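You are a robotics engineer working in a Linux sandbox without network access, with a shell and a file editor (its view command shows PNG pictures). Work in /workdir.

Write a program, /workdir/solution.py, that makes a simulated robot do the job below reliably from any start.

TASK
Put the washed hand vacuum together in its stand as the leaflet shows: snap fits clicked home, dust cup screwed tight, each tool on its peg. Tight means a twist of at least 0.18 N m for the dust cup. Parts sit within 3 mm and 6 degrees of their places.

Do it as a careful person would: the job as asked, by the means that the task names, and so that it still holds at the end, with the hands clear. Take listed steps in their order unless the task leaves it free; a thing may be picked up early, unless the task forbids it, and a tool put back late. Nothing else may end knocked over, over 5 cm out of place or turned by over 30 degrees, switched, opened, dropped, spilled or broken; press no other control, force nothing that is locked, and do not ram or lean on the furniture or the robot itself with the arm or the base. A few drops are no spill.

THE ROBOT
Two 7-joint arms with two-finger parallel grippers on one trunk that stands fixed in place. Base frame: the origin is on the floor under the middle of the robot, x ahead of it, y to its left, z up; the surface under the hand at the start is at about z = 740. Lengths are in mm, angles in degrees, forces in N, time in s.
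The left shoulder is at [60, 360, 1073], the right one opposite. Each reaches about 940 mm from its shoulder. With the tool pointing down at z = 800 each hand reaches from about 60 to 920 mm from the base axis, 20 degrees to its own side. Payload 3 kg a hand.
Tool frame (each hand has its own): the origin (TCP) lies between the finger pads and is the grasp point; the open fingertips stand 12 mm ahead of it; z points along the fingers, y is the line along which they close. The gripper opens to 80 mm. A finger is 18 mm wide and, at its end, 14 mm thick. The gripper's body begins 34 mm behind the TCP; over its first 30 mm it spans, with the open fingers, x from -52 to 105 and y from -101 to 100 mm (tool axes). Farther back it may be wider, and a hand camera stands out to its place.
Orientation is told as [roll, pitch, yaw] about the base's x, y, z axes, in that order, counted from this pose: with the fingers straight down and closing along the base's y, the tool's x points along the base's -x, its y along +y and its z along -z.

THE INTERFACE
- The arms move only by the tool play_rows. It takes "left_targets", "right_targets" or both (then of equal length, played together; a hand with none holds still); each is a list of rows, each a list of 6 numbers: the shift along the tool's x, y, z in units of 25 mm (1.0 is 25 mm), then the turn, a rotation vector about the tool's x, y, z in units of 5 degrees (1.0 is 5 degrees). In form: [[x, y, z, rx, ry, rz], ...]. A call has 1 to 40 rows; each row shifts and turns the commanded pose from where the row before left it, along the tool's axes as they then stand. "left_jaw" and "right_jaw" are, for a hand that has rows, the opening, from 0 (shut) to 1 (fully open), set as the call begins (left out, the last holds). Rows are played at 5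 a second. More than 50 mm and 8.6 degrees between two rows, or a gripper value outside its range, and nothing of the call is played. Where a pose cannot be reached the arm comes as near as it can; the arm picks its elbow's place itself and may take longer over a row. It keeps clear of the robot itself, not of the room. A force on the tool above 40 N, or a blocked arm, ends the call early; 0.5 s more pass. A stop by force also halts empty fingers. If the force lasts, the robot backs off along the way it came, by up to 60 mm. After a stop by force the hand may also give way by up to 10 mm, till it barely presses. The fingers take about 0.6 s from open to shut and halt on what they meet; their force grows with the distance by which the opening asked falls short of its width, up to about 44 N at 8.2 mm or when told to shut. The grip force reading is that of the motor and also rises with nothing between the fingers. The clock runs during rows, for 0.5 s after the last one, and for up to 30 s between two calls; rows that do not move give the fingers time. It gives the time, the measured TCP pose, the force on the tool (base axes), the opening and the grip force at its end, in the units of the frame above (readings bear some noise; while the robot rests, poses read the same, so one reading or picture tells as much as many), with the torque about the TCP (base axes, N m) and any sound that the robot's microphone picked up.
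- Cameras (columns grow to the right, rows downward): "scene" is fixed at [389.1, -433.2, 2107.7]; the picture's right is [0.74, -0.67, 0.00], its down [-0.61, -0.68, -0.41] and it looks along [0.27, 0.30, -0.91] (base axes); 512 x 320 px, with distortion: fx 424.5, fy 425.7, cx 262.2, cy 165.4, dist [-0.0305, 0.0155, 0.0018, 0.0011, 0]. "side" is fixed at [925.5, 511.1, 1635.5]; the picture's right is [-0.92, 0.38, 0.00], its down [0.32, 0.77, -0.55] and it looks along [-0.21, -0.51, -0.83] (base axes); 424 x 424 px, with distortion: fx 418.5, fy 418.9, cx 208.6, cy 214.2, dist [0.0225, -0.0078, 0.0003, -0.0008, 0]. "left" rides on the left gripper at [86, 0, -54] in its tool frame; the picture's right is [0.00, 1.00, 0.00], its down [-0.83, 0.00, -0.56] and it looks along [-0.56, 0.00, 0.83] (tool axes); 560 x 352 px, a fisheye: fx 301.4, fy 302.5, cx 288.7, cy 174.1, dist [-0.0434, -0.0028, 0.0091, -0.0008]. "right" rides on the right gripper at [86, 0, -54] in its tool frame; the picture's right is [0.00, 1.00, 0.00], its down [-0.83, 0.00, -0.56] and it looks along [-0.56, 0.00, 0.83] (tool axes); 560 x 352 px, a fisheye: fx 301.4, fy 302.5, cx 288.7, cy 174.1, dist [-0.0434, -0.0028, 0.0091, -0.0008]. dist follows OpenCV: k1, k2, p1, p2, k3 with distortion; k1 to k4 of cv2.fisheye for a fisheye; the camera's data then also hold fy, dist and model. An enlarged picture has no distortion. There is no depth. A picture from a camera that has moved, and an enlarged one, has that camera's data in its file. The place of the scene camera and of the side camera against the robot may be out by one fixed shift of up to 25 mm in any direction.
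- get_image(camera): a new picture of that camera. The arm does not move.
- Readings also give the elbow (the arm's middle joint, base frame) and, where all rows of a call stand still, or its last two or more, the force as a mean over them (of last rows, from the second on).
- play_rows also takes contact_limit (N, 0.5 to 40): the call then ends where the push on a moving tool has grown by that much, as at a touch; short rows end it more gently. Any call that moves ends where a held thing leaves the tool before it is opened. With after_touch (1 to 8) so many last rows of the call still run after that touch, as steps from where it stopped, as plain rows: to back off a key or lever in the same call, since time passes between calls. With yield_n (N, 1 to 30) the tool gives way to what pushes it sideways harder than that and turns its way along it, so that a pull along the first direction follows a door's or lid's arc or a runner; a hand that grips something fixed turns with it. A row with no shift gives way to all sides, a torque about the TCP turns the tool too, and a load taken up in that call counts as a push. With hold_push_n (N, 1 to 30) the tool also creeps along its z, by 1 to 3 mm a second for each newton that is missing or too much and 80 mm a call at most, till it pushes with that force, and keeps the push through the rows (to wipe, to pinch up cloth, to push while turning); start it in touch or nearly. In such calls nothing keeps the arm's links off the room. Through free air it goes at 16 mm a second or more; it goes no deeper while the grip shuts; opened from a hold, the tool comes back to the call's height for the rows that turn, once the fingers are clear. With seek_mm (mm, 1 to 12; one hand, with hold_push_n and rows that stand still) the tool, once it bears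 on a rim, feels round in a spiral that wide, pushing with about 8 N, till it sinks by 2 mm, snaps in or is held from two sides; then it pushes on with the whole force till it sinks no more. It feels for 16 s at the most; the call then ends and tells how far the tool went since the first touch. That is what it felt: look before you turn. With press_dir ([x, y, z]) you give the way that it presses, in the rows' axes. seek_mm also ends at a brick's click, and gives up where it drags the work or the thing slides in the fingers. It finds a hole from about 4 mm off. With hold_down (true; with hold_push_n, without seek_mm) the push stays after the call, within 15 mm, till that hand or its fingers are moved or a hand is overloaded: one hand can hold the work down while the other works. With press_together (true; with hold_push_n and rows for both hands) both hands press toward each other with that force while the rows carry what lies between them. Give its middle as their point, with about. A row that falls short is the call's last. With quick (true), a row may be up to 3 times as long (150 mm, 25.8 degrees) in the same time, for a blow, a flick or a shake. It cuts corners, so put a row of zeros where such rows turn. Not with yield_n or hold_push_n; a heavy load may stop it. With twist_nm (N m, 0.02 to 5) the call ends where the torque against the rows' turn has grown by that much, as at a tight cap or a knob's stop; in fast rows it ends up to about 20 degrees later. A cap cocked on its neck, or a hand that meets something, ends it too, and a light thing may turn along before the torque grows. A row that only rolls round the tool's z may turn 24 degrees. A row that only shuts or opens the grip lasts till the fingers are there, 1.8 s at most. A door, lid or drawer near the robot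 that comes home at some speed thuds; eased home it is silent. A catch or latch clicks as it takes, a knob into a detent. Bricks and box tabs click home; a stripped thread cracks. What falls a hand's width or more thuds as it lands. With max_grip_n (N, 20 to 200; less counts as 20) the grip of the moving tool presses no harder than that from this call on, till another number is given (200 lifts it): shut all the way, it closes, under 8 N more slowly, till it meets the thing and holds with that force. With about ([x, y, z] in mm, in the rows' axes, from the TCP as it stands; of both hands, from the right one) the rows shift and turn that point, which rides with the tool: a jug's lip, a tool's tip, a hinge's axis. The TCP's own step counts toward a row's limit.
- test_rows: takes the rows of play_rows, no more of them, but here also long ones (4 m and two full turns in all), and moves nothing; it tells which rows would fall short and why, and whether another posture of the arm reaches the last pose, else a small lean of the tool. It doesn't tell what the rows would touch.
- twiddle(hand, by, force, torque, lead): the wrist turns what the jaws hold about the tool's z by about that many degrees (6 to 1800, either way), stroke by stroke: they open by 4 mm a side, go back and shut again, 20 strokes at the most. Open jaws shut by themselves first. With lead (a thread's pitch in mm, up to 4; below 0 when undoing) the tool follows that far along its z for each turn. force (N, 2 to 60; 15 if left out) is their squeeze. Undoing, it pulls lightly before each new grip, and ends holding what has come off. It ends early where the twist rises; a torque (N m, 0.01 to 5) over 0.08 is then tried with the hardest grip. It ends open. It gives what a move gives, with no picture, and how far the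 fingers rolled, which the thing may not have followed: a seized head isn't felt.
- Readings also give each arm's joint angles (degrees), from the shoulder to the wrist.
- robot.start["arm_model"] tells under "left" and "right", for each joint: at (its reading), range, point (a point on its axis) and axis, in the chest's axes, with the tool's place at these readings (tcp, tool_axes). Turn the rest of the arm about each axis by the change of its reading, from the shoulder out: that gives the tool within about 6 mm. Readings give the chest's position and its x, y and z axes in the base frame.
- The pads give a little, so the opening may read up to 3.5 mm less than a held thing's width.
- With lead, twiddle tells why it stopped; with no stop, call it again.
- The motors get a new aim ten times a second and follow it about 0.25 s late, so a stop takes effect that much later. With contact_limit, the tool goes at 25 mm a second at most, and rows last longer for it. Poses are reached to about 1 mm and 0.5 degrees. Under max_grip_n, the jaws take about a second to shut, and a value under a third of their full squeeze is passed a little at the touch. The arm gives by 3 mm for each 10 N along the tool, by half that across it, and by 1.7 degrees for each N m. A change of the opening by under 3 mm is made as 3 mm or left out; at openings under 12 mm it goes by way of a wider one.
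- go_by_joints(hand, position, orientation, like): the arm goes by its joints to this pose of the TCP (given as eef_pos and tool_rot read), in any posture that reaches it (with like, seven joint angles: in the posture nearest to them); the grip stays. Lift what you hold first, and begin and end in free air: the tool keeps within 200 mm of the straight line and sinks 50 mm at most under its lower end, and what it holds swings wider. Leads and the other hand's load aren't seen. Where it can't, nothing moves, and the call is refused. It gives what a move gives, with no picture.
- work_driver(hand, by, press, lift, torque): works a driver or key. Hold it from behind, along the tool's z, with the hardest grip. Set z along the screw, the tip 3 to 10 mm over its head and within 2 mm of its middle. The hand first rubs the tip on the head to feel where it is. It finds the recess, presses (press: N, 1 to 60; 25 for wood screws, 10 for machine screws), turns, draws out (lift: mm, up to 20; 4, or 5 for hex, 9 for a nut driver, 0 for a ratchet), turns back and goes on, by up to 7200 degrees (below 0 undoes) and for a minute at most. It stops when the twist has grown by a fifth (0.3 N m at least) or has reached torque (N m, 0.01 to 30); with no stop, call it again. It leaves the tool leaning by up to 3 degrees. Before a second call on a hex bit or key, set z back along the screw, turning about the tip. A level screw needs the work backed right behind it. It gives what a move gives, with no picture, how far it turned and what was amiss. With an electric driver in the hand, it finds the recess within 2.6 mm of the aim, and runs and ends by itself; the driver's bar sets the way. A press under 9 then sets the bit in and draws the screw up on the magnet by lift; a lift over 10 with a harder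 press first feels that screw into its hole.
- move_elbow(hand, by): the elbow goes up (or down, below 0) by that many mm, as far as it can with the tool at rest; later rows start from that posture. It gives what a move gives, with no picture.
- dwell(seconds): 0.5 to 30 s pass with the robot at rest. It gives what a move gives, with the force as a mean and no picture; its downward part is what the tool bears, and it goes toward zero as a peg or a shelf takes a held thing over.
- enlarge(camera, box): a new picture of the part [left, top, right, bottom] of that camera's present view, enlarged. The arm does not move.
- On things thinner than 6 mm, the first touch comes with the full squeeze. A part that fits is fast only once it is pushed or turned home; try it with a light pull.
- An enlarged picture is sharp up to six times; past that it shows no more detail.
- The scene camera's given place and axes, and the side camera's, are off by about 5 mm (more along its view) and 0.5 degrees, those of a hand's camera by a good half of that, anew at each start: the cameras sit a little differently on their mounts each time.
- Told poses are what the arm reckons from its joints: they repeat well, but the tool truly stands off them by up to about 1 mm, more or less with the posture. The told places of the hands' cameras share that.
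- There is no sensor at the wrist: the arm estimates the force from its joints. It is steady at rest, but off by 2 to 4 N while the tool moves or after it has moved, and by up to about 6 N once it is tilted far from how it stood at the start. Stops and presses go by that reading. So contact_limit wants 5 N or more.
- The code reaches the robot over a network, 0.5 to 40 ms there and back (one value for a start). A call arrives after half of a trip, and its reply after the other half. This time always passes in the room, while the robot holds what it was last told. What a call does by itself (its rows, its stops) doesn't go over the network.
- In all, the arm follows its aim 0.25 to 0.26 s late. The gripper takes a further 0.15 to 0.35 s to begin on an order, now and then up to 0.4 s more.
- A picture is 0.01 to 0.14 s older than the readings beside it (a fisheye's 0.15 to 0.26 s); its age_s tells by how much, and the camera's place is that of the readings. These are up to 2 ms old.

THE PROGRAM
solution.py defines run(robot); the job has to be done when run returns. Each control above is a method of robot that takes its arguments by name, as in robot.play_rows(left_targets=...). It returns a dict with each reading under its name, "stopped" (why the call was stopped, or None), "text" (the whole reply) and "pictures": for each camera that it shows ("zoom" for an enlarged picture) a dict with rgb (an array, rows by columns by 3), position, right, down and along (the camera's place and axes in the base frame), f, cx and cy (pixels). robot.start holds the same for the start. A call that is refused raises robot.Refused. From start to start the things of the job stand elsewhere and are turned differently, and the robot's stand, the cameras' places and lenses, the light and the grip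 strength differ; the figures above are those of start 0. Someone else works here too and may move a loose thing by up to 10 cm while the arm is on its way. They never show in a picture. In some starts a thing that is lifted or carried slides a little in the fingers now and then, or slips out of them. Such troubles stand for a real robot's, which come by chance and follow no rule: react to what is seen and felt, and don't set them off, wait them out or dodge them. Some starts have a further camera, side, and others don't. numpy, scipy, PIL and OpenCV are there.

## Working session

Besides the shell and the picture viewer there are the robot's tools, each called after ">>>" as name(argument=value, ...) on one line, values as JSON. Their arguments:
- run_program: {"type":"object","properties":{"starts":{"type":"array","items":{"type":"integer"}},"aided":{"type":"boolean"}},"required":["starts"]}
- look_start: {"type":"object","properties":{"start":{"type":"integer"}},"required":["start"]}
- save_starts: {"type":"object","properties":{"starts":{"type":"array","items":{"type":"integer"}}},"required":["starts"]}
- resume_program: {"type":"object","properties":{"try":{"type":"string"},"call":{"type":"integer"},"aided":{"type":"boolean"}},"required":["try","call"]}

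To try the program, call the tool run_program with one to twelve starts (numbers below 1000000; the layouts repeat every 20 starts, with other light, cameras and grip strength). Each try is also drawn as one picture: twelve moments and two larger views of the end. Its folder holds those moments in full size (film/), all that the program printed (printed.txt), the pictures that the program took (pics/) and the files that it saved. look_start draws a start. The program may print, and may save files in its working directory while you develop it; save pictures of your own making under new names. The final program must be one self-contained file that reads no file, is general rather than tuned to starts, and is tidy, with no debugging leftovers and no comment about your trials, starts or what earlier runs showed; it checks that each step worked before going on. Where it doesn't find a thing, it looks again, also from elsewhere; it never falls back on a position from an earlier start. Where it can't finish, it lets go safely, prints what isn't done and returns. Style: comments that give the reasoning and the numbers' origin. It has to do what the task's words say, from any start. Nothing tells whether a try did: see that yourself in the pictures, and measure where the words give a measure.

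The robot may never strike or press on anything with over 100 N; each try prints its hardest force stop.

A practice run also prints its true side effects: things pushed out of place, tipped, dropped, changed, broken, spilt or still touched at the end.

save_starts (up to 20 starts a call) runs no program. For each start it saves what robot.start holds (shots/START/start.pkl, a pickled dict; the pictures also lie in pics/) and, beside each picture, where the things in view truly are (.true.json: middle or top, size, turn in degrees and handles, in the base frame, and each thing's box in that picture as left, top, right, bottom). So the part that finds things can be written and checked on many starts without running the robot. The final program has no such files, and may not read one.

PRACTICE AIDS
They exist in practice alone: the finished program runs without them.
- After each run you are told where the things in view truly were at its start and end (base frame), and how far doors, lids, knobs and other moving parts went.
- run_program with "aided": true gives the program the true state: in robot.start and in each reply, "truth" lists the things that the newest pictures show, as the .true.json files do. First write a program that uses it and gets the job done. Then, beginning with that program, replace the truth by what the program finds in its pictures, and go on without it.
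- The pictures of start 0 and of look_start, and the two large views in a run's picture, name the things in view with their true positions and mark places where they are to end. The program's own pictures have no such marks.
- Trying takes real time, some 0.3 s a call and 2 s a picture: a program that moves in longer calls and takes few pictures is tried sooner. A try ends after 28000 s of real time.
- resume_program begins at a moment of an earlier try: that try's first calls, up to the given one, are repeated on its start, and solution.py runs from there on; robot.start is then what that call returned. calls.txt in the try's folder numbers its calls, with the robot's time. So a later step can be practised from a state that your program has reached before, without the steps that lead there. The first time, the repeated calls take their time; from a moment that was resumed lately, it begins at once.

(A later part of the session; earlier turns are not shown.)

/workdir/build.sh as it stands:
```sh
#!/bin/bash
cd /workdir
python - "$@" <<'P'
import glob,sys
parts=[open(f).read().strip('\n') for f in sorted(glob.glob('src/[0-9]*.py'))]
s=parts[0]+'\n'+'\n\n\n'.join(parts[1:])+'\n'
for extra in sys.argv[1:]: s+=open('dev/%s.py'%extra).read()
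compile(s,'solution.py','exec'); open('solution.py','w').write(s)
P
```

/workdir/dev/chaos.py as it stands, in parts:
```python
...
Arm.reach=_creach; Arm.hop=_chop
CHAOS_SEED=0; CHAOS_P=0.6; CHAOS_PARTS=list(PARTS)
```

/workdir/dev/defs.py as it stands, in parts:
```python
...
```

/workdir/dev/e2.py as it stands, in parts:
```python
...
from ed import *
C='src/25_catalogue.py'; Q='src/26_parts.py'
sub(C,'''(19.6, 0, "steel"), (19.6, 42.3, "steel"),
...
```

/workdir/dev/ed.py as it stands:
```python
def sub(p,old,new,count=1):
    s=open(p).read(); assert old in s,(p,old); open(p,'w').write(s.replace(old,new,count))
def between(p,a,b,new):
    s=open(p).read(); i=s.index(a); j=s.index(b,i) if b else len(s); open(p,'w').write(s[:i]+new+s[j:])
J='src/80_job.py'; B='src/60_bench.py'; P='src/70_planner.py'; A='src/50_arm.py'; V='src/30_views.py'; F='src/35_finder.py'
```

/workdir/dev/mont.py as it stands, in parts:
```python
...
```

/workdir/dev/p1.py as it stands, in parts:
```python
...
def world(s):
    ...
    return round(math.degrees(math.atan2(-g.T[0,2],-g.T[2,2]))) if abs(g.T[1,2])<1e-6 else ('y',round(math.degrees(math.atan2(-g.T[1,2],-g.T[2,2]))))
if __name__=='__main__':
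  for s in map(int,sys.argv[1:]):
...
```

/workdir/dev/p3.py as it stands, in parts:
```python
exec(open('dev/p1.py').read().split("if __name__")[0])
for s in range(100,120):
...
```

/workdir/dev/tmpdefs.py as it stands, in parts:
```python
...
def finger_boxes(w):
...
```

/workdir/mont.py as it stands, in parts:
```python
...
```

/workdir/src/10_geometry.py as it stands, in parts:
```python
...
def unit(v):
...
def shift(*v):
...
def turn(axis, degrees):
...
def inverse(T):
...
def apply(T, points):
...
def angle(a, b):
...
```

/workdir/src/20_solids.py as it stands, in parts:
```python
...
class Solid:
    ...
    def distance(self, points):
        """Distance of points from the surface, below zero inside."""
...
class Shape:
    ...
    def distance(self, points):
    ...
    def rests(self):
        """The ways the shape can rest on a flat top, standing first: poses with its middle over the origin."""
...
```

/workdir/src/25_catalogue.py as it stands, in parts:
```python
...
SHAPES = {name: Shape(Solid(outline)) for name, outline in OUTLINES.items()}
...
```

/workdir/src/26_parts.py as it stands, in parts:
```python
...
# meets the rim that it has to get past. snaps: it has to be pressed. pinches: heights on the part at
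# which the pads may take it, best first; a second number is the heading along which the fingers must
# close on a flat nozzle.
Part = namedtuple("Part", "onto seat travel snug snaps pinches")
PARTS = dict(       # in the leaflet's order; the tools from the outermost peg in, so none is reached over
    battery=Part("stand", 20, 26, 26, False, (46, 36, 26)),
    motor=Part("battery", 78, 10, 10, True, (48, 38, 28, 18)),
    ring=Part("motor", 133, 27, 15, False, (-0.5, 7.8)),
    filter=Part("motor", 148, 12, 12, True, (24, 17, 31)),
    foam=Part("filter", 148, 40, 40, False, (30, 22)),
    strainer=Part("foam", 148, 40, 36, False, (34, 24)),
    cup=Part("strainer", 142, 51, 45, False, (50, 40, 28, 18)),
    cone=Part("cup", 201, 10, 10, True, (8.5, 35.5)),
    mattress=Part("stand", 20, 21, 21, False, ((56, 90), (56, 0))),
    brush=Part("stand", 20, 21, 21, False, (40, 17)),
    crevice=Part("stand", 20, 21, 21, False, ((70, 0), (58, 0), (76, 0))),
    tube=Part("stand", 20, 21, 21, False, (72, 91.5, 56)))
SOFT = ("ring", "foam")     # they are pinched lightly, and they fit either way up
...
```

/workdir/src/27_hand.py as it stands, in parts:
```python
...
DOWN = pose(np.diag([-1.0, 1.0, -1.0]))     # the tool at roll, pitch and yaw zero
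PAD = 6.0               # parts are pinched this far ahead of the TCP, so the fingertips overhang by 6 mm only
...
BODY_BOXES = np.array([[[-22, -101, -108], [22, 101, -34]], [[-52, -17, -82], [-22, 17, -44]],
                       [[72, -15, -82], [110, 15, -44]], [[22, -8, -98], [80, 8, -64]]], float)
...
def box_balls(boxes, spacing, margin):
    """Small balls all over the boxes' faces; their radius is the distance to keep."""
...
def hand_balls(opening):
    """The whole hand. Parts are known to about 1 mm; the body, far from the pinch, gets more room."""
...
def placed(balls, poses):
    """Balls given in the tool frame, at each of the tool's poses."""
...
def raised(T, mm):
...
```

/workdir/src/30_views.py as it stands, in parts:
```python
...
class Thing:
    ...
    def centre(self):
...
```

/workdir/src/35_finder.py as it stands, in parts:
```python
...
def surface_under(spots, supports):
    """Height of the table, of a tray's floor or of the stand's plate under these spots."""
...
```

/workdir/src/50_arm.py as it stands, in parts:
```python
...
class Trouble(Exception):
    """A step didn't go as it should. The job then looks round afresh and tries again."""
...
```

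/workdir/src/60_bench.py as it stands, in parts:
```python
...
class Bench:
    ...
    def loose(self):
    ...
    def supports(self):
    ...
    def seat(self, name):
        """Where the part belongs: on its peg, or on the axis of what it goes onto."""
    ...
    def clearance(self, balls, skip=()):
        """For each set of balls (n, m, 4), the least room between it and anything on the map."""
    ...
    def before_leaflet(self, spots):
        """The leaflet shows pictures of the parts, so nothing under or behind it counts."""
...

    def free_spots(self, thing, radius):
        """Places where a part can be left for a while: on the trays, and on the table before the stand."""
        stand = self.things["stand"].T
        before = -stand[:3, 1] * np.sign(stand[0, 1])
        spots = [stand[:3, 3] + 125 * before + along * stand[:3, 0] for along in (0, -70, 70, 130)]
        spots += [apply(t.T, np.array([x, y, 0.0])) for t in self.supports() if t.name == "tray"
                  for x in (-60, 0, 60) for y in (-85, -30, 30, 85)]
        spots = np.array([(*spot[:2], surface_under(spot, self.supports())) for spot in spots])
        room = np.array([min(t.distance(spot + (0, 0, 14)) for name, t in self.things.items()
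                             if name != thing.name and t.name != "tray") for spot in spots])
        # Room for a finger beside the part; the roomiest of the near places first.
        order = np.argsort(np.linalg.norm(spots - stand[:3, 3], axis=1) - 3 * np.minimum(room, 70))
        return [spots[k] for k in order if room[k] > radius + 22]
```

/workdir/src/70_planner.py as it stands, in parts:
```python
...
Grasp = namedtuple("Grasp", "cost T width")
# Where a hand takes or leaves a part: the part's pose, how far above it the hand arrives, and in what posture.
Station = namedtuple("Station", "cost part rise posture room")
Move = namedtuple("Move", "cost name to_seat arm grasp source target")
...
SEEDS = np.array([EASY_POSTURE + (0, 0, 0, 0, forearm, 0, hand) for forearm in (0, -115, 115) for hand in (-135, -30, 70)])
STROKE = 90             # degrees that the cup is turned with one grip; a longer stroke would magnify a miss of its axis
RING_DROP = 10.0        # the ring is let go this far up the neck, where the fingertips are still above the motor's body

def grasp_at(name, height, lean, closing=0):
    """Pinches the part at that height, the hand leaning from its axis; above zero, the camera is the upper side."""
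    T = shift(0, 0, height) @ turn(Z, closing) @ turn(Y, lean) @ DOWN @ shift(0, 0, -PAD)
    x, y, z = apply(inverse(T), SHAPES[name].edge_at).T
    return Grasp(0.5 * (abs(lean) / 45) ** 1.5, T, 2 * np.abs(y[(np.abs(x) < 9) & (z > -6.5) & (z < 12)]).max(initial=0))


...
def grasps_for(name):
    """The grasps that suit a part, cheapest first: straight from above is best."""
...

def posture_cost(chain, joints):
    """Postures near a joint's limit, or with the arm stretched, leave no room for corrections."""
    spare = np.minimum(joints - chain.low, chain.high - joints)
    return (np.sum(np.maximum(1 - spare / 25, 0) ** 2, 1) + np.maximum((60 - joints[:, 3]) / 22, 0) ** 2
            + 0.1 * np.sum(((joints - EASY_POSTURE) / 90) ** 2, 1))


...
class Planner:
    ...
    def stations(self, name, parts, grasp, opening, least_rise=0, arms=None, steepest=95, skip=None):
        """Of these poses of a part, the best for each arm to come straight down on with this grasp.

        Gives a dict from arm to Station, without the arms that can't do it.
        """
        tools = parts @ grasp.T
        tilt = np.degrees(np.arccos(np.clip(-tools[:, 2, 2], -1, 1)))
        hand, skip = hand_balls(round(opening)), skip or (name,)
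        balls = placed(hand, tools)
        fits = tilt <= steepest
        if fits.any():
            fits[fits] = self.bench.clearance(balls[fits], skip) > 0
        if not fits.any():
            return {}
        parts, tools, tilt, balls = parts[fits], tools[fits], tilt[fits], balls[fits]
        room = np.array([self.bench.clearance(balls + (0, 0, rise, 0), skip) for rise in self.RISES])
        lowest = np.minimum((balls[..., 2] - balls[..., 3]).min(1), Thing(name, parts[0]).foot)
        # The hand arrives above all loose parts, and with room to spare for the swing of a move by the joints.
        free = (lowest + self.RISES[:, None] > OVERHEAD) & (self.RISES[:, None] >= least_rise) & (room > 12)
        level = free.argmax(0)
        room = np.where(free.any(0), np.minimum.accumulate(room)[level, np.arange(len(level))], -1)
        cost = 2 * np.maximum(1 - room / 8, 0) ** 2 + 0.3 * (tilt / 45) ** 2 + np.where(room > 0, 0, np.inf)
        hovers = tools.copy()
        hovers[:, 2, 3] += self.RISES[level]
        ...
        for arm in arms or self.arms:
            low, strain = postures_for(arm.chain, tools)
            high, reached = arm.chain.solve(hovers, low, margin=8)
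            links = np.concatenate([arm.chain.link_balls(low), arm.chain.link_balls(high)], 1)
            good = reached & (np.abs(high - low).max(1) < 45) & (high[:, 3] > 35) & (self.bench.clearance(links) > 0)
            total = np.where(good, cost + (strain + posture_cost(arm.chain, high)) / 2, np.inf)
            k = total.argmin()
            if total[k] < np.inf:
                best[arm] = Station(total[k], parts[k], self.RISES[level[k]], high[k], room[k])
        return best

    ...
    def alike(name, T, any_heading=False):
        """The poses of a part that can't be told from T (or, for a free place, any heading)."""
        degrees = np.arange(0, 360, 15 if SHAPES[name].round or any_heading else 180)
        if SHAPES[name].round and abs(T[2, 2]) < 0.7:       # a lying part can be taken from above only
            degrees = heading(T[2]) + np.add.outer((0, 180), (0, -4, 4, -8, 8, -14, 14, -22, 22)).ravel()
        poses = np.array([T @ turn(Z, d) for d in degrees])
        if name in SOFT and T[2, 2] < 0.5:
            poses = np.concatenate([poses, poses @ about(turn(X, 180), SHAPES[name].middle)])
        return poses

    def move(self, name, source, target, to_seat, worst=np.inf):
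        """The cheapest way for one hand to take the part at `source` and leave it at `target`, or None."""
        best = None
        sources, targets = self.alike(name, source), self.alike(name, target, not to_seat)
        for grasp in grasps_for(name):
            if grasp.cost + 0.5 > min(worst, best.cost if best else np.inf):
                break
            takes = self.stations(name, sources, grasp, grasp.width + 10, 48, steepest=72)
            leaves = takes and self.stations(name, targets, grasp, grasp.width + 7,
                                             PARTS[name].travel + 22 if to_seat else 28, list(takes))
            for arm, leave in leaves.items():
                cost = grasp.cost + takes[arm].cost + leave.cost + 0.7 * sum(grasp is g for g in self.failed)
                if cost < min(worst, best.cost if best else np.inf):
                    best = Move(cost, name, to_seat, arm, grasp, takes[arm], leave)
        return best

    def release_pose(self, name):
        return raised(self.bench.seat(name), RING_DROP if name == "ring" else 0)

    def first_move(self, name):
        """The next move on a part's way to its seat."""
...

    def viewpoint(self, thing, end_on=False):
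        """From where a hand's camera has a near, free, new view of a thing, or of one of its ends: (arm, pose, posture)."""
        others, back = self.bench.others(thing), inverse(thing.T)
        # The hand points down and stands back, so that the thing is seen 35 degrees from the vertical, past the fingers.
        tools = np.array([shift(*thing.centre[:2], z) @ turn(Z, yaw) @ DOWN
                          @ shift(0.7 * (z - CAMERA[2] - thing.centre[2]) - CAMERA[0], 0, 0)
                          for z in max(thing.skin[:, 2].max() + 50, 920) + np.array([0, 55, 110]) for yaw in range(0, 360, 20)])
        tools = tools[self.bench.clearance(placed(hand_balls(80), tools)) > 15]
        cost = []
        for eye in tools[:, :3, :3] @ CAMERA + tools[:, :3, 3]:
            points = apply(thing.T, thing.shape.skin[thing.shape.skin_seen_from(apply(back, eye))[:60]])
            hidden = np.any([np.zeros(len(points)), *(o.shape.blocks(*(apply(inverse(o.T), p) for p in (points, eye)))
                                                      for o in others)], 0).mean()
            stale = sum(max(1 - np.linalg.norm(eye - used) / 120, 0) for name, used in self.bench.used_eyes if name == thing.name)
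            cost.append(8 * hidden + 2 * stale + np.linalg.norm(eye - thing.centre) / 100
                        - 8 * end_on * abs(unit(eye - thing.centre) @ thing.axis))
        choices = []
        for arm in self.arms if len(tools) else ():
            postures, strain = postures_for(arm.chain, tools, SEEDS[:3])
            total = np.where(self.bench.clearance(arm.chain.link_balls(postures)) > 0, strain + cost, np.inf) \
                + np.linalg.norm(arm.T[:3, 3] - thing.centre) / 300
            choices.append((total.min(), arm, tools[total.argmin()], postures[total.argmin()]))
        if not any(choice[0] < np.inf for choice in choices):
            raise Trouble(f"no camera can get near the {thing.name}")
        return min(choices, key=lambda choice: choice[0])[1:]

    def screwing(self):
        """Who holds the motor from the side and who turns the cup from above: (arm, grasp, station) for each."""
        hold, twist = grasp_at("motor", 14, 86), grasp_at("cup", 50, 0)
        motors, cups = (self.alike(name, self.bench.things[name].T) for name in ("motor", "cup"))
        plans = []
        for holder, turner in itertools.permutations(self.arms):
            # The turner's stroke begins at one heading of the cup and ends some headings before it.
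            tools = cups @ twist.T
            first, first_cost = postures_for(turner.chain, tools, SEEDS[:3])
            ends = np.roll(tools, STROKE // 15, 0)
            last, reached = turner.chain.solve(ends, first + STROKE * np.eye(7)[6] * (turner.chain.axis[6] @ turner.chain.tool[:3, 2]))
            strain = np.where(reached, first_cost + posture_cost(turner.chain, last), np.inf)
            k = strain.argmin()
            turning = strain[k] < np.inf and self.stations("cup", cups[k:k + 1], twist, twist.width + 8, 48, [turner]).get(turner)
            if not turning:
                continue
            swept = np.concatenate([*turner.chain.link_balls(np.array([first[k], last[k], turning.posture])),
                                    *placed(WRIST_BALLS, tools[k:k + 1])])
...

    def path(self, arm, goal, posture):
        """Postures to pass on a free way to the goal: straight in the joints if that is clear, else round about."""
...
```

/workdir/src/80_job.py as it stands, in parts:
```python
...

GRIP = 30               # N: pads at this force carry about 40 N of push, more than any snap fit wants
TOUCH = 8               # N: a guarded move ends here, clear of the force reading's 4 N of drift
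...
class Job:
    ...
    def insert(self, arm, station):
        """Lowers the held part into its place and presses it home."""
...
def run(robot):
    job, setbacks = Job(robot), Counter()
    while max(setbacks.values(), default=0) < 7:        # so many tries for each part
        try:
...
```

View /workdir/runs/035_start19/film.png

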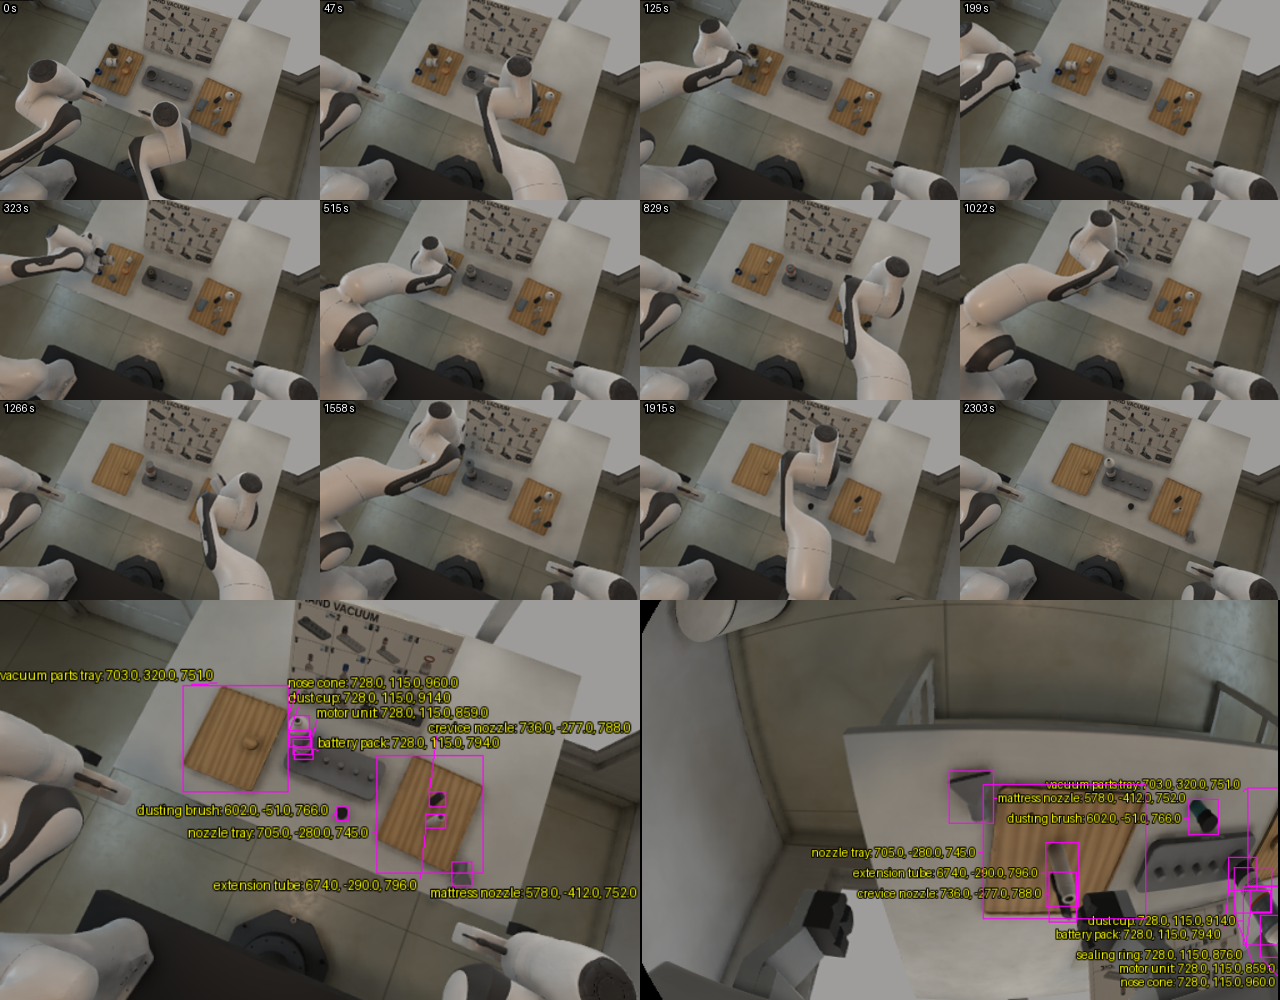

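```bash
cd /workdir && cat dev/p1.py | head -40; cat > dev/p2.py <<'E'
exec(open('dev/p1.py').read().split("if __name__")[0])
def drop(B,name,rng):
    t0=B.things.pop(name); rests=SHAPES[name].rests()
    if name=='ring': rests=[rests[0]]
    w=np.array([1 if r[2,2]>.99 else .6 if r[2,2]<-.99 else 3 for r in rests],float)
    while True:
        rest=rests[rng.choice(len(rests),p=w/w.sum())]
        c=t0.centre+(B.seat(name)[:3,3]-t0.centre)*(rng.uniform(0,.9) if rng.random()<.25 else 0)+rng.normal(0,50,3)
        if c[0]<B.things['stand'].centre[0]-170 or not B.before_leaflet(np.r_[c[0]+30,c[1],740]): continue
        t=Thing(name,shift(c[0],c[1],surface_under(c,B.supports()))@turn(Z,rng.uniform(0,360))@rest)
        def hit(t): return min(o.distance(t.skin+(0,0,.6)).min() for o in B.things.values())<0
        if hit(t): continue
        if abs(rest[2,2])<.9 and SHAPES[name].round and rng.random()<.7:
            d=unit(np.cross(Z,t.axis))
            for k in range(50):
                u=Thing(name,shift(2*d)@t.T)
                if hit(u) or surface_under(u.centre,B.supports())!=surface_under(t.centre,B.supports()): break
                t=u
            if t.centre[0]<B.things['stand'].centre[0]-170: continue
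        B.things[name]=t; return t
def case(name,k):
    rng=np.random.default_rng(k*100+list(PARTS).index(name))
    link,arms,B,P=world(100+k%20)
    for n in PARTS:
        if n==name: break
        B.things[n].T=B.seat(n); B.seated.append(n)
    return B,P,drop(B,name,rng)
if __name__=='__main__':
  for name in sys.argv[3:] or PARTS:
    res=[]; t0=time.time()
    for k in range(int(sys.argv[1]),int(sys.argv[2])):
        B,P,t=case(name,k); info=(k,t.centre.round().tolist(),round(angle(t.axis,Z)),min((round(float(o.distance(t.skin+(0,0,3)).min()),1),n) for n,o in B.things.items() if o is not t and o.name!='tray'))
        seq=[]
        try:
            for _ in range(7):
                m=P.first_move(name); seq.append('%s%s%.1f'%('' if m.name==name else m.name+':','S' if m.to_seat else 'U' if m.target.part[2,2]>.9 else 'L',m.cost))
                B.things[m.name].T=m.target.part
                if m.to_seat: break
            else: raise Trouble('loop')
            res.append('%d/'%info[2]+'+'.join(seq))
        except Trouble as e: print('  FAIL',name,info,seq,e,flush=True)
    print(name,'%.0fs'%(time.time()-t0),' '.join(res),flush=True)
E
export OMP_NUM_THREADS=1 OPENBLAS_NUM_THREADS=1; python - <<'E'
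import sys; sys.path.insert(0,'dev')
from defs import *
for n in PARTS: print(n,[(round(angle(r[:3,2],Z)),round(angle(r[:3,0],Z))) for r in SHAPES[n].rests()],len(grasps_for(n)))
E
(timeout 550 python dev/p2.py 0 12 battery motor ring filter foam strainer > /tmp/a.txt 2>&1 &  timeout 550 python dev/p2.py 0 12 cup cone mattress brush crevice tube > /tmp/b.txt 2>&1; wait); cat /tmp/a.txt /tmp/b.txt
```

```text
exec(open('dev/defs.py').read())
def world(s):
    st=pickle.load(open('shots/%d/start.pkl'%(s%20),'rb'))
    link=Link(FakeRobot(st)); arms=[Arm(link,h) for h in('left','right')]
    B=Bench(); B.things={k:Thing(n,T) for k,(n,T) in pickle.load(open('dev/map%d.pkl'%s,'rb')).items()}
    return link,arms,B,Planner(B,arms)
def lean(g): 
    return round(math.degrees(math.atan2(-g.T[0,2],-g.T[2,2]))) if abs(g.T[1,2])<1e-6 else ('y',round(math.degrees(math.atan2(-g.T[1,2],-g.T[2,2]))))
if __name__=='__main__':
  for s in map(int,sys.argv[1:]):
    link,arms,B,P=world(s); out=[]; t0=time.time()
    for name in PARTS:
        for k in range(4):
            try: who,m,last=P.first_move(name)
            except Trouble as e: out.append('!!'+str(e)); m=None; B.things[name].T=B.seat(name); break
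            out.append('%s%s:%s l%s h%.0f c%.1f'%(who[:4],'' if last else '>spot',m.arm.side[0],lean(m.grasp),apply(m.grasp.T,PAD*Z)[2],m.cost))
            B.things[who].T=raised(m.target.part,-RING_DROP if who=='ring' else 0)
            if last: break
        B.seated.append(name)
    print(s,round(time.time()-t0),' | '.join(out),flush=True)
battery [(0, 90), (90, 180), (180, 90)] 40
motor [(0, 90), (90, 180), (180, 90)] 41
ring [(0, 90), (90, 180), (180, 90)] 6
filter [(0, 90), (90, 180), (180, 90)] 57
foam [(0, 90), (90, 180), (180, 90)] 38
strainer [(0, 90), (90, 180), (180, 90)] 38
cup [(0, 90), (90, 180), (142, 128), (180, 90)] 50
cone [(0, 90), (120, 150), (180, 90)] 38
mattress [(0, 90), (98, 172), (180, 90), (74, 90)] 38
brush [(0, 90), (86, 176), (180, 90)] 30
crevice [(0, 90), (92, 178), (180, 90), (98, 90)] 57
tube [(0, 90), (90, 180), (180, 90)] 48
  FAIL battery (3, [862.0, 343.0, 771.0], 90, (45.3, 'motor')) ['motor:U3.2'] no hand can get at the battery
  FAIL battery (6, [769.0, 186.0, 771.0], 90, (1.8, 'foam')) ['foam:U0.4', 'motor:U1.7'] no hand can get at the battery
  FAIL battery (8, [754.0, 347.0, 774.0], 180, (69.4, 'motor')) ['motor:U0.1'] no hand can get at the battery
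battery 120s 90/foam:U0.0+motor:U3.1+S1.2 90/motor:U0.1+S1.3 90/S1.7 0/S0.8 90/S4.3 90/S1.2 0/S0.0 90/S3.1 0/S0.0
  FAIL motor (1, [670.0, 292.0, 787.0], 180, (71.0, 'filter')) [] no hand can get at the motor
  FAIL motor (5, [701.0, 309.0, 787.0], 180, (12.9, 'foam')) ['foam:U0.4'] no hand can get at the motor
  FAIL motor (7, [633.0, 384.0, 787.0], 180, (41.7, 'foam')) ['foam:U0.1', 'strainer:U0.1'] no hand can get at the motor
  FAIL motor (10, [817.0, 378.0, 787.0], 180, (68.2, 'ring')) [] no hand can get at the motor
motor 157s 90/S2.4 90/strainer:U0.1+S1.7 90/S4.0 90/S1.5 90/S2.0 90/S1.1 0/S0.0 90/S1.2
ring 9s 0/S3.9 0/S3.8 0/S3.8 0/S3.8 0/S3.8 0/S3.8 0/S3.8 0/S3.8 0/S3.9 0/strainer:U0.1+S3.8 0/S3.8 0/S3.8
  FAIL filter (0, [996.0, 274.0, 760.0], 0, (167.1, 'leaflet')) [] no hand can get at the filter
  FAIL filter (3, [899.0, 183.0, 760.0], 180, (19.4, 'leaflet')) [] no hand can get at the filter
  FAIL filter (5, [949.0, 362.0, 753.0], 90, (217.1, 'boss')) [] no hand can get at the filter
  FAIL filter (8, [834.0, 60.0, 753.0], 90, (42.6, 'leaflet')) [] no hand can get at the filter
filter 143s 90/S3.5 90/S2.9 0/S0.1 0/S0.0 90/S3.8 0/S0.0 90/S3.8 90/S2.8
foam 15s 180/S0.2 90/S2.5 0/S0.1 90/S2.5 180/S0.2 0/S0.1 90/S2.3 90/S2.0 0/S0.2 90/S2.5 0/S0.1 0/S0.3
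  FAIL strainer (2, [676.0, 233.0, 762.0], 180, (3.5, 'stand')) [] no hand can get at the strainer
  FAIL cup (1, [712.0, -342.0, 782.0], 142, (26.3, 'mattress')) ['mattress:U0.1'] no hand can get at the cup
  FAIL cup (2, [720.0, -90.0, 776.0], 142, (2.8, 'stand')) [] no hand can get at the cup
  FAIL cup (3, [866.0, -333.0, 782.0], 180, (14.9, 'cone')) ['cone:U1.6', 'mattress:U0.7', 'tube:U1.2'] no hand can get at the cup
  FAIL cup (11, [761.0, -399.0, 782.0], 142, (21.4, 'cone')) ['cone:U0.3', 'tube:U0.7'] no hand can get at the cup
cup 322s 142/S5.8 142/S5.4 142/mattress:U0.3+S4.5 90/S3.6 0/S0.4 0/S0.1 142/mattress:U0.3+cone:U1.0+S6.0 0/S0.7
  FAIL cone (3, [822.0, -337.0, 764.0], 120, (7.0, 'tube')) ['tube:U0.0', 'mattress:U0.7'] no hand can get at the cone
  FAIL cone (4, [815.0, -382.0, 764.0], 120, (25.1, 'mattress')) ['mattress:U0.0', 'brush:U0.1'] no hand can get at the cone
cone 55s 120/brush:U0.0+S4.2 120/S4.0 120/S3.7 120/S3.6 120/brush:U0.0+S4.9 120/mattress:U0.4+S3.8 120/mattress:U0.7+S5.4 120/S4.5 120/S4.4 120/S4.2
  FAIL mattress (0, [938.0, -377.0, 752.0], 98, (21.3, 'leaflet')) [] no hand can get at the mattress
  FAIL mattress (3, [782.0, -239.0, 766.0], 74, (37.0, 'stand')) [] no hand can get at the mattress
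  FAIL mattress (6, [530.0, -408.0, 758.0], 98, (32.6, 'brush')) ['brush:U0.0', 'crevice:U0.1'] no hand can get at the mattress
  FAIL mattress (7, [602.0, -26.0, 760.0], 74, (1.0, 'stand')) [] no hand can get at the mattress
  FAIL mattress (8, [702.0, -603.0, 769.0], 180, (100.1, 'brush')) [] no hand can get at the mattress
  FAIL mattress (10, [654.0, -328.0, 758.0], 98, (32.6, 'tube')) ['tube:U0.0', 'brush:U0.0'] no hand can get at the mattress
mattress 15s 74/S2.3 74/S1.4 74/brush:U0.0+S1.3 74/S2.4 74/crevice:U0.4+tube:U0.0+U2.0+S0.3 74/S1.3
  FAIL brush (3, [680.0, -403.0, 772.0], 180, (68.0, 'crevice')) ['crevice:U0.1'] no hand can get at the brush
brush 91s 86/S4.1 0/S0.0 86/S3.4 86/crevice:U0.0+U2.9+S0.1 86/crevice:U0.1+tube:U0.0+U3.0+S0.0 86/S5.1 86/tube:U0.0+crevice:U0.0+S4.6 86/tube:U0.0+S3.8 0/S0.1 0/S0.2 86/S3.4
  FAIL crevice (0, [762.0, -356.0, 756.0], 98, (61.8, 'tube')) ['tube:U0.0'] no hand can get at the crevice
  FAIL crevice (1, [622.0, -395.0, 756.0], 98, (78.2, 'tube')) [] no hand can get at the crevice
  FAIL crevice (2, [784.0, -145.0, 756.0], 98, (60.5, 'leaflet')) [] no hand can get at the crevice
  FAIL crevice (5, [628.0, -315.0, 788.0], 180, (92.1, 'stand')) [] no hand can get at the crevice
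  FAIL crevice (7, [619.0, -52.0, 772.0], 92, (3.0, 'stand')) [] no hand can get at the crevice
crevice 27s 92/U3.5+S0.2 92/U3.5+S0.2 0/S0.1 92/U3.5+S0.1 92/tube:U0.0+U3.5+S0.2 0/S0.7 92/U5.3+S0.1
```

```bash
cd /workdir && python - <<'E'
import sys; sys.path.insert(0,'dev')
from ed import *
between(P,'def grasp_at','def posture_cost','''def grasp_at(name, lean, height, closing=0, shallow=0):
    """Pinches the part at that height, the hand leaning from its axis; above zero, the camera is on the side of its top."""
    T = shift(0, 0, height) @ turn(Z, closing) @ shift(shallow * np.sign(lean), 0, 0) @ turn(Y, lean) @ DOWN @ shift(0, 0, -PAD)
    x, y, z = apply(inverse(T), SHAPES[name].edge_at).T
    width = 2 * np.abs(y[(np.abs(x) < 9) & (z > -6.5) & (z < 12)]).max(initial=0)
    return Grasp(0.5 * (min(abs(lean), 180 - abs(lean)) / 45) ** 1.5 + shallow / 5, T, width)


@functools.lru_cache(maxsize=None)
def grasps_for(name):
    """The grasps that suit a part, cheapest first: straight along its axis is best."""
    shape, grasps = SHAPES[name], []
    for rank, pinch in enumerate(PARTS[name].pinches):
        height, *more = np.atleast_1d(pinch)
        width = min(grasp_at(name, lean, height, *more).width for lean in (0, 180))
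        for lean in (0, -10, 10) if name == "ring" else range(-90, 91, 10) if name == "foam" else range(-170, 181, 10):
            # A leaning pad reaches lower with its corner, so it is lifted till it is off any shoulder there.
            lifted = (grasp_at(name, lean, height + lift, *more) for lift in range(7))
            grasp = next((g for g in lifted if g.width < width + 1.5), grasp_at(name, lean, height, *more))
            behind_pads = box_balls([BODY_BOXES[0], *finger_boxes(grasp.width - 4)[[1, 2, 4, 5]]], 4, 0)
            if shape.distance(apply(grasp.T, behind_pads[:, :3] + 3 * Z)).min() > 0:
                grasps.append(grasp._replace(cost=grasp.cost + (2.0 if name == "ring" else 0.2) * rank))
    if 30 < shape.height < 70:      # by its two ends, for when it has rolled up against something
        grasps.append(Grasp(3, shift(shape.middle) @ turn(Y, -90) @ turn(Z, 90) @ shift(0, 0, -PAD), shape.height))
        grasps.append(grasps[-1]._replace(T=grasps[-1].T @ turn(Z, 180)))
    return sorted(grasps, key=lambda grasp: grasp.cost)


''')
sub(P,'grasp_at("motor", 14, 86), grasp_at("cup", 50, 0)','grasp_at("motor", 86, 14), grasp_at("cup", 0, 50)')
sub(P,'''        hand, skip = hand_balls(round(opening)), skip or (name,)
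        balls = placed(hand, tools)
        fits = tilt <= steepest
        if fits.any():
            fits[fits] = self.bench.clearance(balls[fits], skip) > 0
        if not fits.any():
            return {}
        parts, tools, tilt, balls = parts[fits], tools[fits], tilt[fits], balls[fits]
''','''        hand, skip, fits = hand_balls(round(opening)), skip or (name,), tilt <= steepest
        if fits.any():
            fits[fits] = self.bench.clearance(placed(hand, tools[fits]), skip) > 0
        if not fits.any():
            return {}
        parts, tools, tilt, balls = parts[fits], tools[fits], tilt[fits], placed(hand, tools[fits])
''')
sub(P,'Station = namedtuple("Station", "cost part rise posture room")','Station = namedtuple("Station", "cost part rise posture")')
sub(P,'high[k], room[k])','high[k])')
sub(P,'''(or, for a free place, any heading)."""
        degrees = np.arange(0, 360, 15 if SHAPES[name].round or any_heading else 180)''','''(or, where it is to stand free, any heading)."""
        degrees = np.arange(0, 360, 15 if SHAPES[name].round or any_heading and T[2, 2] > 0.99 else 180)''')
sub(P,'abs(T[2, 2]) < 0.7:','abs(T[2, 2]) < 0.85:')
sub(P,'''                break
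            takes = self''','''                break
            if (targets @ grasp.T)[:, 2, 2].min() > 0.1:      # the hand would end up pointing upward
                continue
            takes = self''')
between(P,'    def release_pose','    def viewpoint','''    def stand_up(self, name, T, spots, worst=np.inf):
        """The move that stands a part on the first of the spots that can be got at, or None."""
        return next(filter(None, (self.move(name, T, shift(spot), False, worst) for spot in spots)), None)

    def onward(self, name, T, worst=np.inf):
        """The move from T to the seat, or else to a free place where the part stands and can be taken anew; or None."""
        bench = self.bench
        seat = raised(bench.seat(name), RING_DROP if name == "ring" else 0)
        direct = self.move(name, T, seat, True, worst)
        # A second grip is worth it only if the direct move is a poor one.
        limit = (direct.cost if direct else worst) - SECOND_GRIP
        spots = (spot for spot in bench.free_spots(name, SHAPES[name].radius)[:4] if self.move(name, shift(spot), seat, True, limit))
        halt = self.stand_up(name, T, spots, limit) if limit > 2.5 else None
        return halt._replace(cost=halt.cost + SECOND_GRIP) if halt else direct

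    def lay_down(self, name):
        """The move that lays a part on a free place, pointing so that it can be taken on from there; or None.

        That is for parts that lie where no leaning hand gets at them, or that stand on their heads:
        no hand can turn those over in one go.
        """
        shape, best = SHAPES[name], None
        side = min((rest for rest in shape.rests() if abs(rest[2, 2]) < 0.7), key=lambda rest: apply(rest, shape.middle)[2])
        for spot in self.bench.free_spots(name, shape.bound)[:3]:
            for degrees in range(0, 360, 45):
                halt, worst = shift(spot) @ turn(Z, degrees) @ side, best.cost if best else np.inf
                there = self.move(name, self.bench.things[name].T, halt, False, worst - 1)
                onward = there and self.onward(name, halt, worst - there.cost)
                if onward:
                    best = there._replace(cost=there.cost + onward.cost)
            if best:
                break
        return best

    def first_move(self, name):
        """The next move on a part's way to its seat."""
        bench, part = self.bench, self.bench.things[name]
        move = self.onward(name, part.T) or self.lay_down(name)
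        # Perhaps a neighbour is in the way: the nearest that can be moved is set aside, well clear of the vacuum.
        for other in sorted((bench.things[n] for n in bench.loose()), key=lambda other: other.distance(part.skin).min()):
            if not move and other.name not in (name, "ring") and other.distance(part.skin).min() < 70:
                spots = [spot for spot in bench.free_spots(other.name, other.shape.radius) if np.linalg.norm(spot - part.centre) > 130]
                spots.sort(key=lambda spot: np.linalg.norm(spot - bench.seat("battery")[:3, 3]) < 200)
                move = self.stand_up(other.name, other.T, spots[:8]) or self.lay_down(other.name)
        if not move:
            raise Trouble(f"no hand can get at the {name}")
        return move

''')
sub(P,'STROKE = 90 ','SECOND_GRIP = 2.0       # what it costs to set a part down and take it anew; an easy move costs under 1, an awkward one 4\nSTROKE = 90 ')
sub(B,'def free_spots(self, thing, radius):','def free_spots(self, name, radius):')
sub(B,'''for name, t in self.things.items()
                             if name != thing.name and t.name != "tray") for spot in spots])''','''for t in self.things.values() if t.name not in (name, "tray"))
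                         for spot in spots])''')
S='src/26_parts.py'
sub(S,'''a second number is the heading along which the fingers must
# close on a flat nozzle.''','''a second number is the heading along which the fingers must
# close on a flat nozzle, a third how much shallower they take one that lies flat. The low pinches
# are for a part that has fallen.''')
sub(S,'(46, 36, 26))','(46, 36, 26, 16))')
sub(S,'(24, 17, 31)','(24, 17, 31, 10)')
sub(S,'False, (34, 24)','False, (34, 24, 12)')
sub(S,'((56, 90), (56, 0))','((56, 90), (56, 0), (55, 90, 6), (12, 0), (12, 90))')
sub(S,'((70, 0), (58, 0), (76, 0))','((70, 0), (58, 0), (76, 0), (50, 90, 4), (14, 0), (14, 90))')
sub(S,'(72, 91.5, 56)','(72, 91.5, 56, 36, 16)')
sub('dev/p2.py',"if t.centre[0]<B.things['stand'].centre[0]-170: continue","if t.centre[0]<B.things['stand'].centre[0]-170 or t.centre[0]>930: continue")
E
export OMP_NUM_THREADS=1 OPENBLAS_NUM_THREADS=1; python - <<'E'
import sys; sys.path.insert(0,'dev')
from defs import *
for n in PARTS:
    gs=grasps_for(n); d=defaultdict(list)
    for g in gs: d[(round(apply(g.T,PAD*Z)[2]),round(g.width))].append(round(angle(-g.T[:3,2],Z)))
    print(n,len(gs),' '.join('h%d/w%d:%d-%d(%d)'%(*k,min(v),max(v),len(v)) for k,v in sorted(d.items())))
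E
```

```text
battery 97 h16/w49:70-180(23) h26/w49:60-180(25) h34/w68:90-90(2) h36/w49:0-180(24) h46/w49:0-110(23)
motor 87 h18/w49:70-180(23) h28/w49:60-180(25) h38/w49:40-110(16) h48/w49:0-110(23)
ring 6 h0/w49:0-10(3) h8/w49:0-10(3)
filter 146 h10/w25:0-180(36) h17/w25:0-180(36) h20/w40:90-90(2) h24/w25:0-180(36) h31/w25:0-180(36)
foam 40 h18/w36:90-90(2) h22/w33:0-90(19) h30/w33:0-90(19)
strainer 100 h12/w39:0-180(32) h22/w45:90-90(2) h24/w39:0-180(36) h34/w39:0-180(30)
cup 92 h18/w49:70-180(23) h28/w49:70-180(23) h40/w49:0-110(23) h50/w49:0-110(23)
cone 59 h8/w49:0-180(36) h19/w38:90-90(2) h36/w18:0-10(3) h38/w18:90-90(2) h38/w19:20-20(2) h40/w18:30-100(14)
mattress 107 h12/w25:60-180(48) h29/w58:90-90(2) h55/w14:0-70(15) h56/w14:0-70(15) h56/w55:0-130(27)
brush 56 h17/w25:90-180(9) h17/w26:70-140(12) h17/w27:60-120(4) h17/w29:50-50(2) h26/w52:90-90(2) h40/w32:70-130(12) h40/w33:0-120(15)
crevice 164 h14/w25:40-180(56) h50/w23:0-130(27) h58/w11:0-130(25) h58/w12:120-120(2) h70/w10:0-130(27) h76/w9:0-70(15) h76/w10:80-130(12)
tube 120 h16/w25:50-180(27) h36/w25:50-180(23) h56/w24:50-130(18) h72/w24:0-130(27) h92/w18:0-10(3) h92/w23:120-130(4) h94/w18:20-90(3) h94/w20:20-20(1) h96/w18:30-100(14)
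```

```bash
cd /workdir && sed -i 's/(55, 90, 6)/(55, 0, 6)/; s/False, (40, 17))/False, (40, 15))/' src/26_parts.py; export OMP_NUM_THREADS=1 OPENBLAS_NUM_THREADS=1; (timeout 1150 python dev/p2.py 0 12 battery motor filter strainer foam tube > /tmp/a.txt 2>&1 &  timeout 1150 python dev/p2.py 0 12 mattress crevice cup cone brush  > /tmp/b.txt 2>&1; wait); cat /tmp/a.txt /tmp/b.txt
```

```text
Still running in the background as job /tmp/bash_jobs.1000/243422c33934 (pid 2797).
```

```bash
cat /tmp/a.txt /tmp/b.txt
```

```text
battery 307s 90/filter:L5.8+foam:U0.3+motor:U3.1+S1.2 90/motor:U0.1+S1.3 90/S1.7 90/motor:U3.2+L2.5+S1.2 0/S0.8 90/S4.3 90/foam:U0.4+motor:U1.7+L2.5+S1.3 90/S1.2 180/motor:U0.1+L3.1+S1.4 0/S0.0 90/S3.1 0/S0.0
motor 154s 90/S2.4 180/L3.0+S1.4 90/strainer:U0.1+S1.7 90/S4.0 90/S1.5 180/L2.9+S1.2 90/S2.0 180/L3.0+S1.2 90/S1.1 0/S0.0 180/L3.0+S1.4 90/S1.2
  FAIL filter (0, [996.0, 274.0, 760.0], 0, (167.1, 'leaflet')) [] no hand can get at the filter
  FAIL filter (3, [899.0, 183.0, 760.0], 180, (19.4, 'leaflet')) [] no hand can get at the filter
filter 328s 90/S3.5 90/S2.9 0/S0.1 90/S3.6 0/S0.0 90/S3.8 90/L7.5+S2.8 0/S0.0 90/S3.8 90/S2.8
strainer 133s 90/S1.8 90/S1.7 180/L6.4+S1.6 90/S1.7 90/S1.8 90/S1.5 90/S1.6 0/S0.2 0/S0.2 180/L4.8+S1.9 0/S0.2 90/L5.3+S1.4
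foam 15s 180/S0.2 90/S2.5 0/S0.1 90/S2.5 180/S0.2 0/S0.1 180/S0.3 90/S2.0 0/S0.2 90/S2.5 0/S0.1 0/S0.3
tube 140s 0/S0.4 180/L6.0+S3.2 90/S3.1 0/S0.4 0/S0.4 180/L6.8+S3.6 90/S2.9 90/S3.1 90/S3.8 0/S0.4 90/S3.1 90/S3.1
  FAIL mattress (0, [938.0, -377.0, 752.0], 98, (21.3, 'leaflet')) [] no hand can get at the mattress
  FAIL mattress (3, [782.0, -239.0, 766.0], 74, (37.0, 'stand')) [] no hand can get at the mattress
  FAIL mattress (7, [602.0, -26.0, 760.0], 74, (1.0, 'stand')) [] no hand can get at the mattress
  FAIL mattress (8, [702.0, -603.0, 769.0], 180, (100.1, 'brush')) [] no hand can get at the mattress
mattress 176s 74/S2.3 74/S1.4 74/brush:U0.0+S1.3 74/S2.4 98/L10.4+U6.4+S0.0 74/crevice:U0.4+tube:U0.0+U4.0+S0.3 98/tube:U0.0+brush:U0.0+U7.1+S0.6 74/S1.3
  FAIL crevice (7, [619.0, -52.0, 772.0], 92, (3.0, 'stand')) [] no hand can get at the crevice
crevice 128s 98/U7.3+S0.2 98/U7.4+S0.1 98/L9.3+U6.5+S0.1 92/U5.5+S0.2 92/U5.5+S0.2 180/L11.0+U6.5+S0.1 0/S0.1 92/U5.5+S0.1 92/tube:U0.0+U5.5+S0.2 0/S0.7 92/U7.3+S0.1
cup 260s 142/S5.2 142/L3.1+S1.7 142/L3.6+S1.7 180/L4.6+S1.4 142/S4.8 142/L4.0+S1.4 90/S3.6 0/S0.4 0/S0.1 142/L3.7+S1.7 0/S0.7 142/L4.1+S2.4
cone 84s 120/brush:U0.0+S4.2 120/S4.0 120/S3.7 120/L7.0+S3.5 120/L4.4+S3.5 120/S3.6 120/L5.6+S3.5 120/L6.1+S3.5 120/mattress:U0.7+S5.4 120/S4.5 120/S4.4 120/S4.2
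brush 151s 86/S4.1 0/S0.0 86/S3.4 180/L6.7+S3.9 86/L5.5+S3.2 86/L6.2+S3.3 86/S5.1 86/L5.7+S3.2 86/tube:U0.0+S3.8 0/S0.1 0/S0.2 86/S3.4
```

```bash
cd /workdir && python - <<'E'
import sys; sys.path.insert(0,'dev')
from ed import *
sub(P,'''        side = min((rest for rest in shape.rests() if abs(rest[2, 2]) < 0.7), key=lambda rest: apply(rest, shape.middle)[2])
        for spot in self.bench.free_spots(name, shape.bound)[:3]:
''','''        sides = sorted((rest for rest in shape.rests() if abs(rest[2, 2]) < 0.7), key=lambda rest: apply(rest, shape.middle)[2])
        for side, spot in itertools.product(sides, self.bench.free_spots(name, shape.bound)[:3]):
''')
sub(J,'< 7:        # so many tries for each part','< TRIES:')
sub(J,'GRIP = 30 ','TRIES = 7               # fresh starts that each part gets\nGRIP = 30 ')
sub('dev/chaos.py','CHAOS_SEED=0; CHAOS_P=0.6; CHAOS_PARTS=list(PARTS)','CHAOS_SEED=0; CHAOS_P=0.8; CHAOS_PARTS=list(PARTS)[5:]; TRIES=4')
E
./build.sh debug chaos
```

```text
(no output)
```

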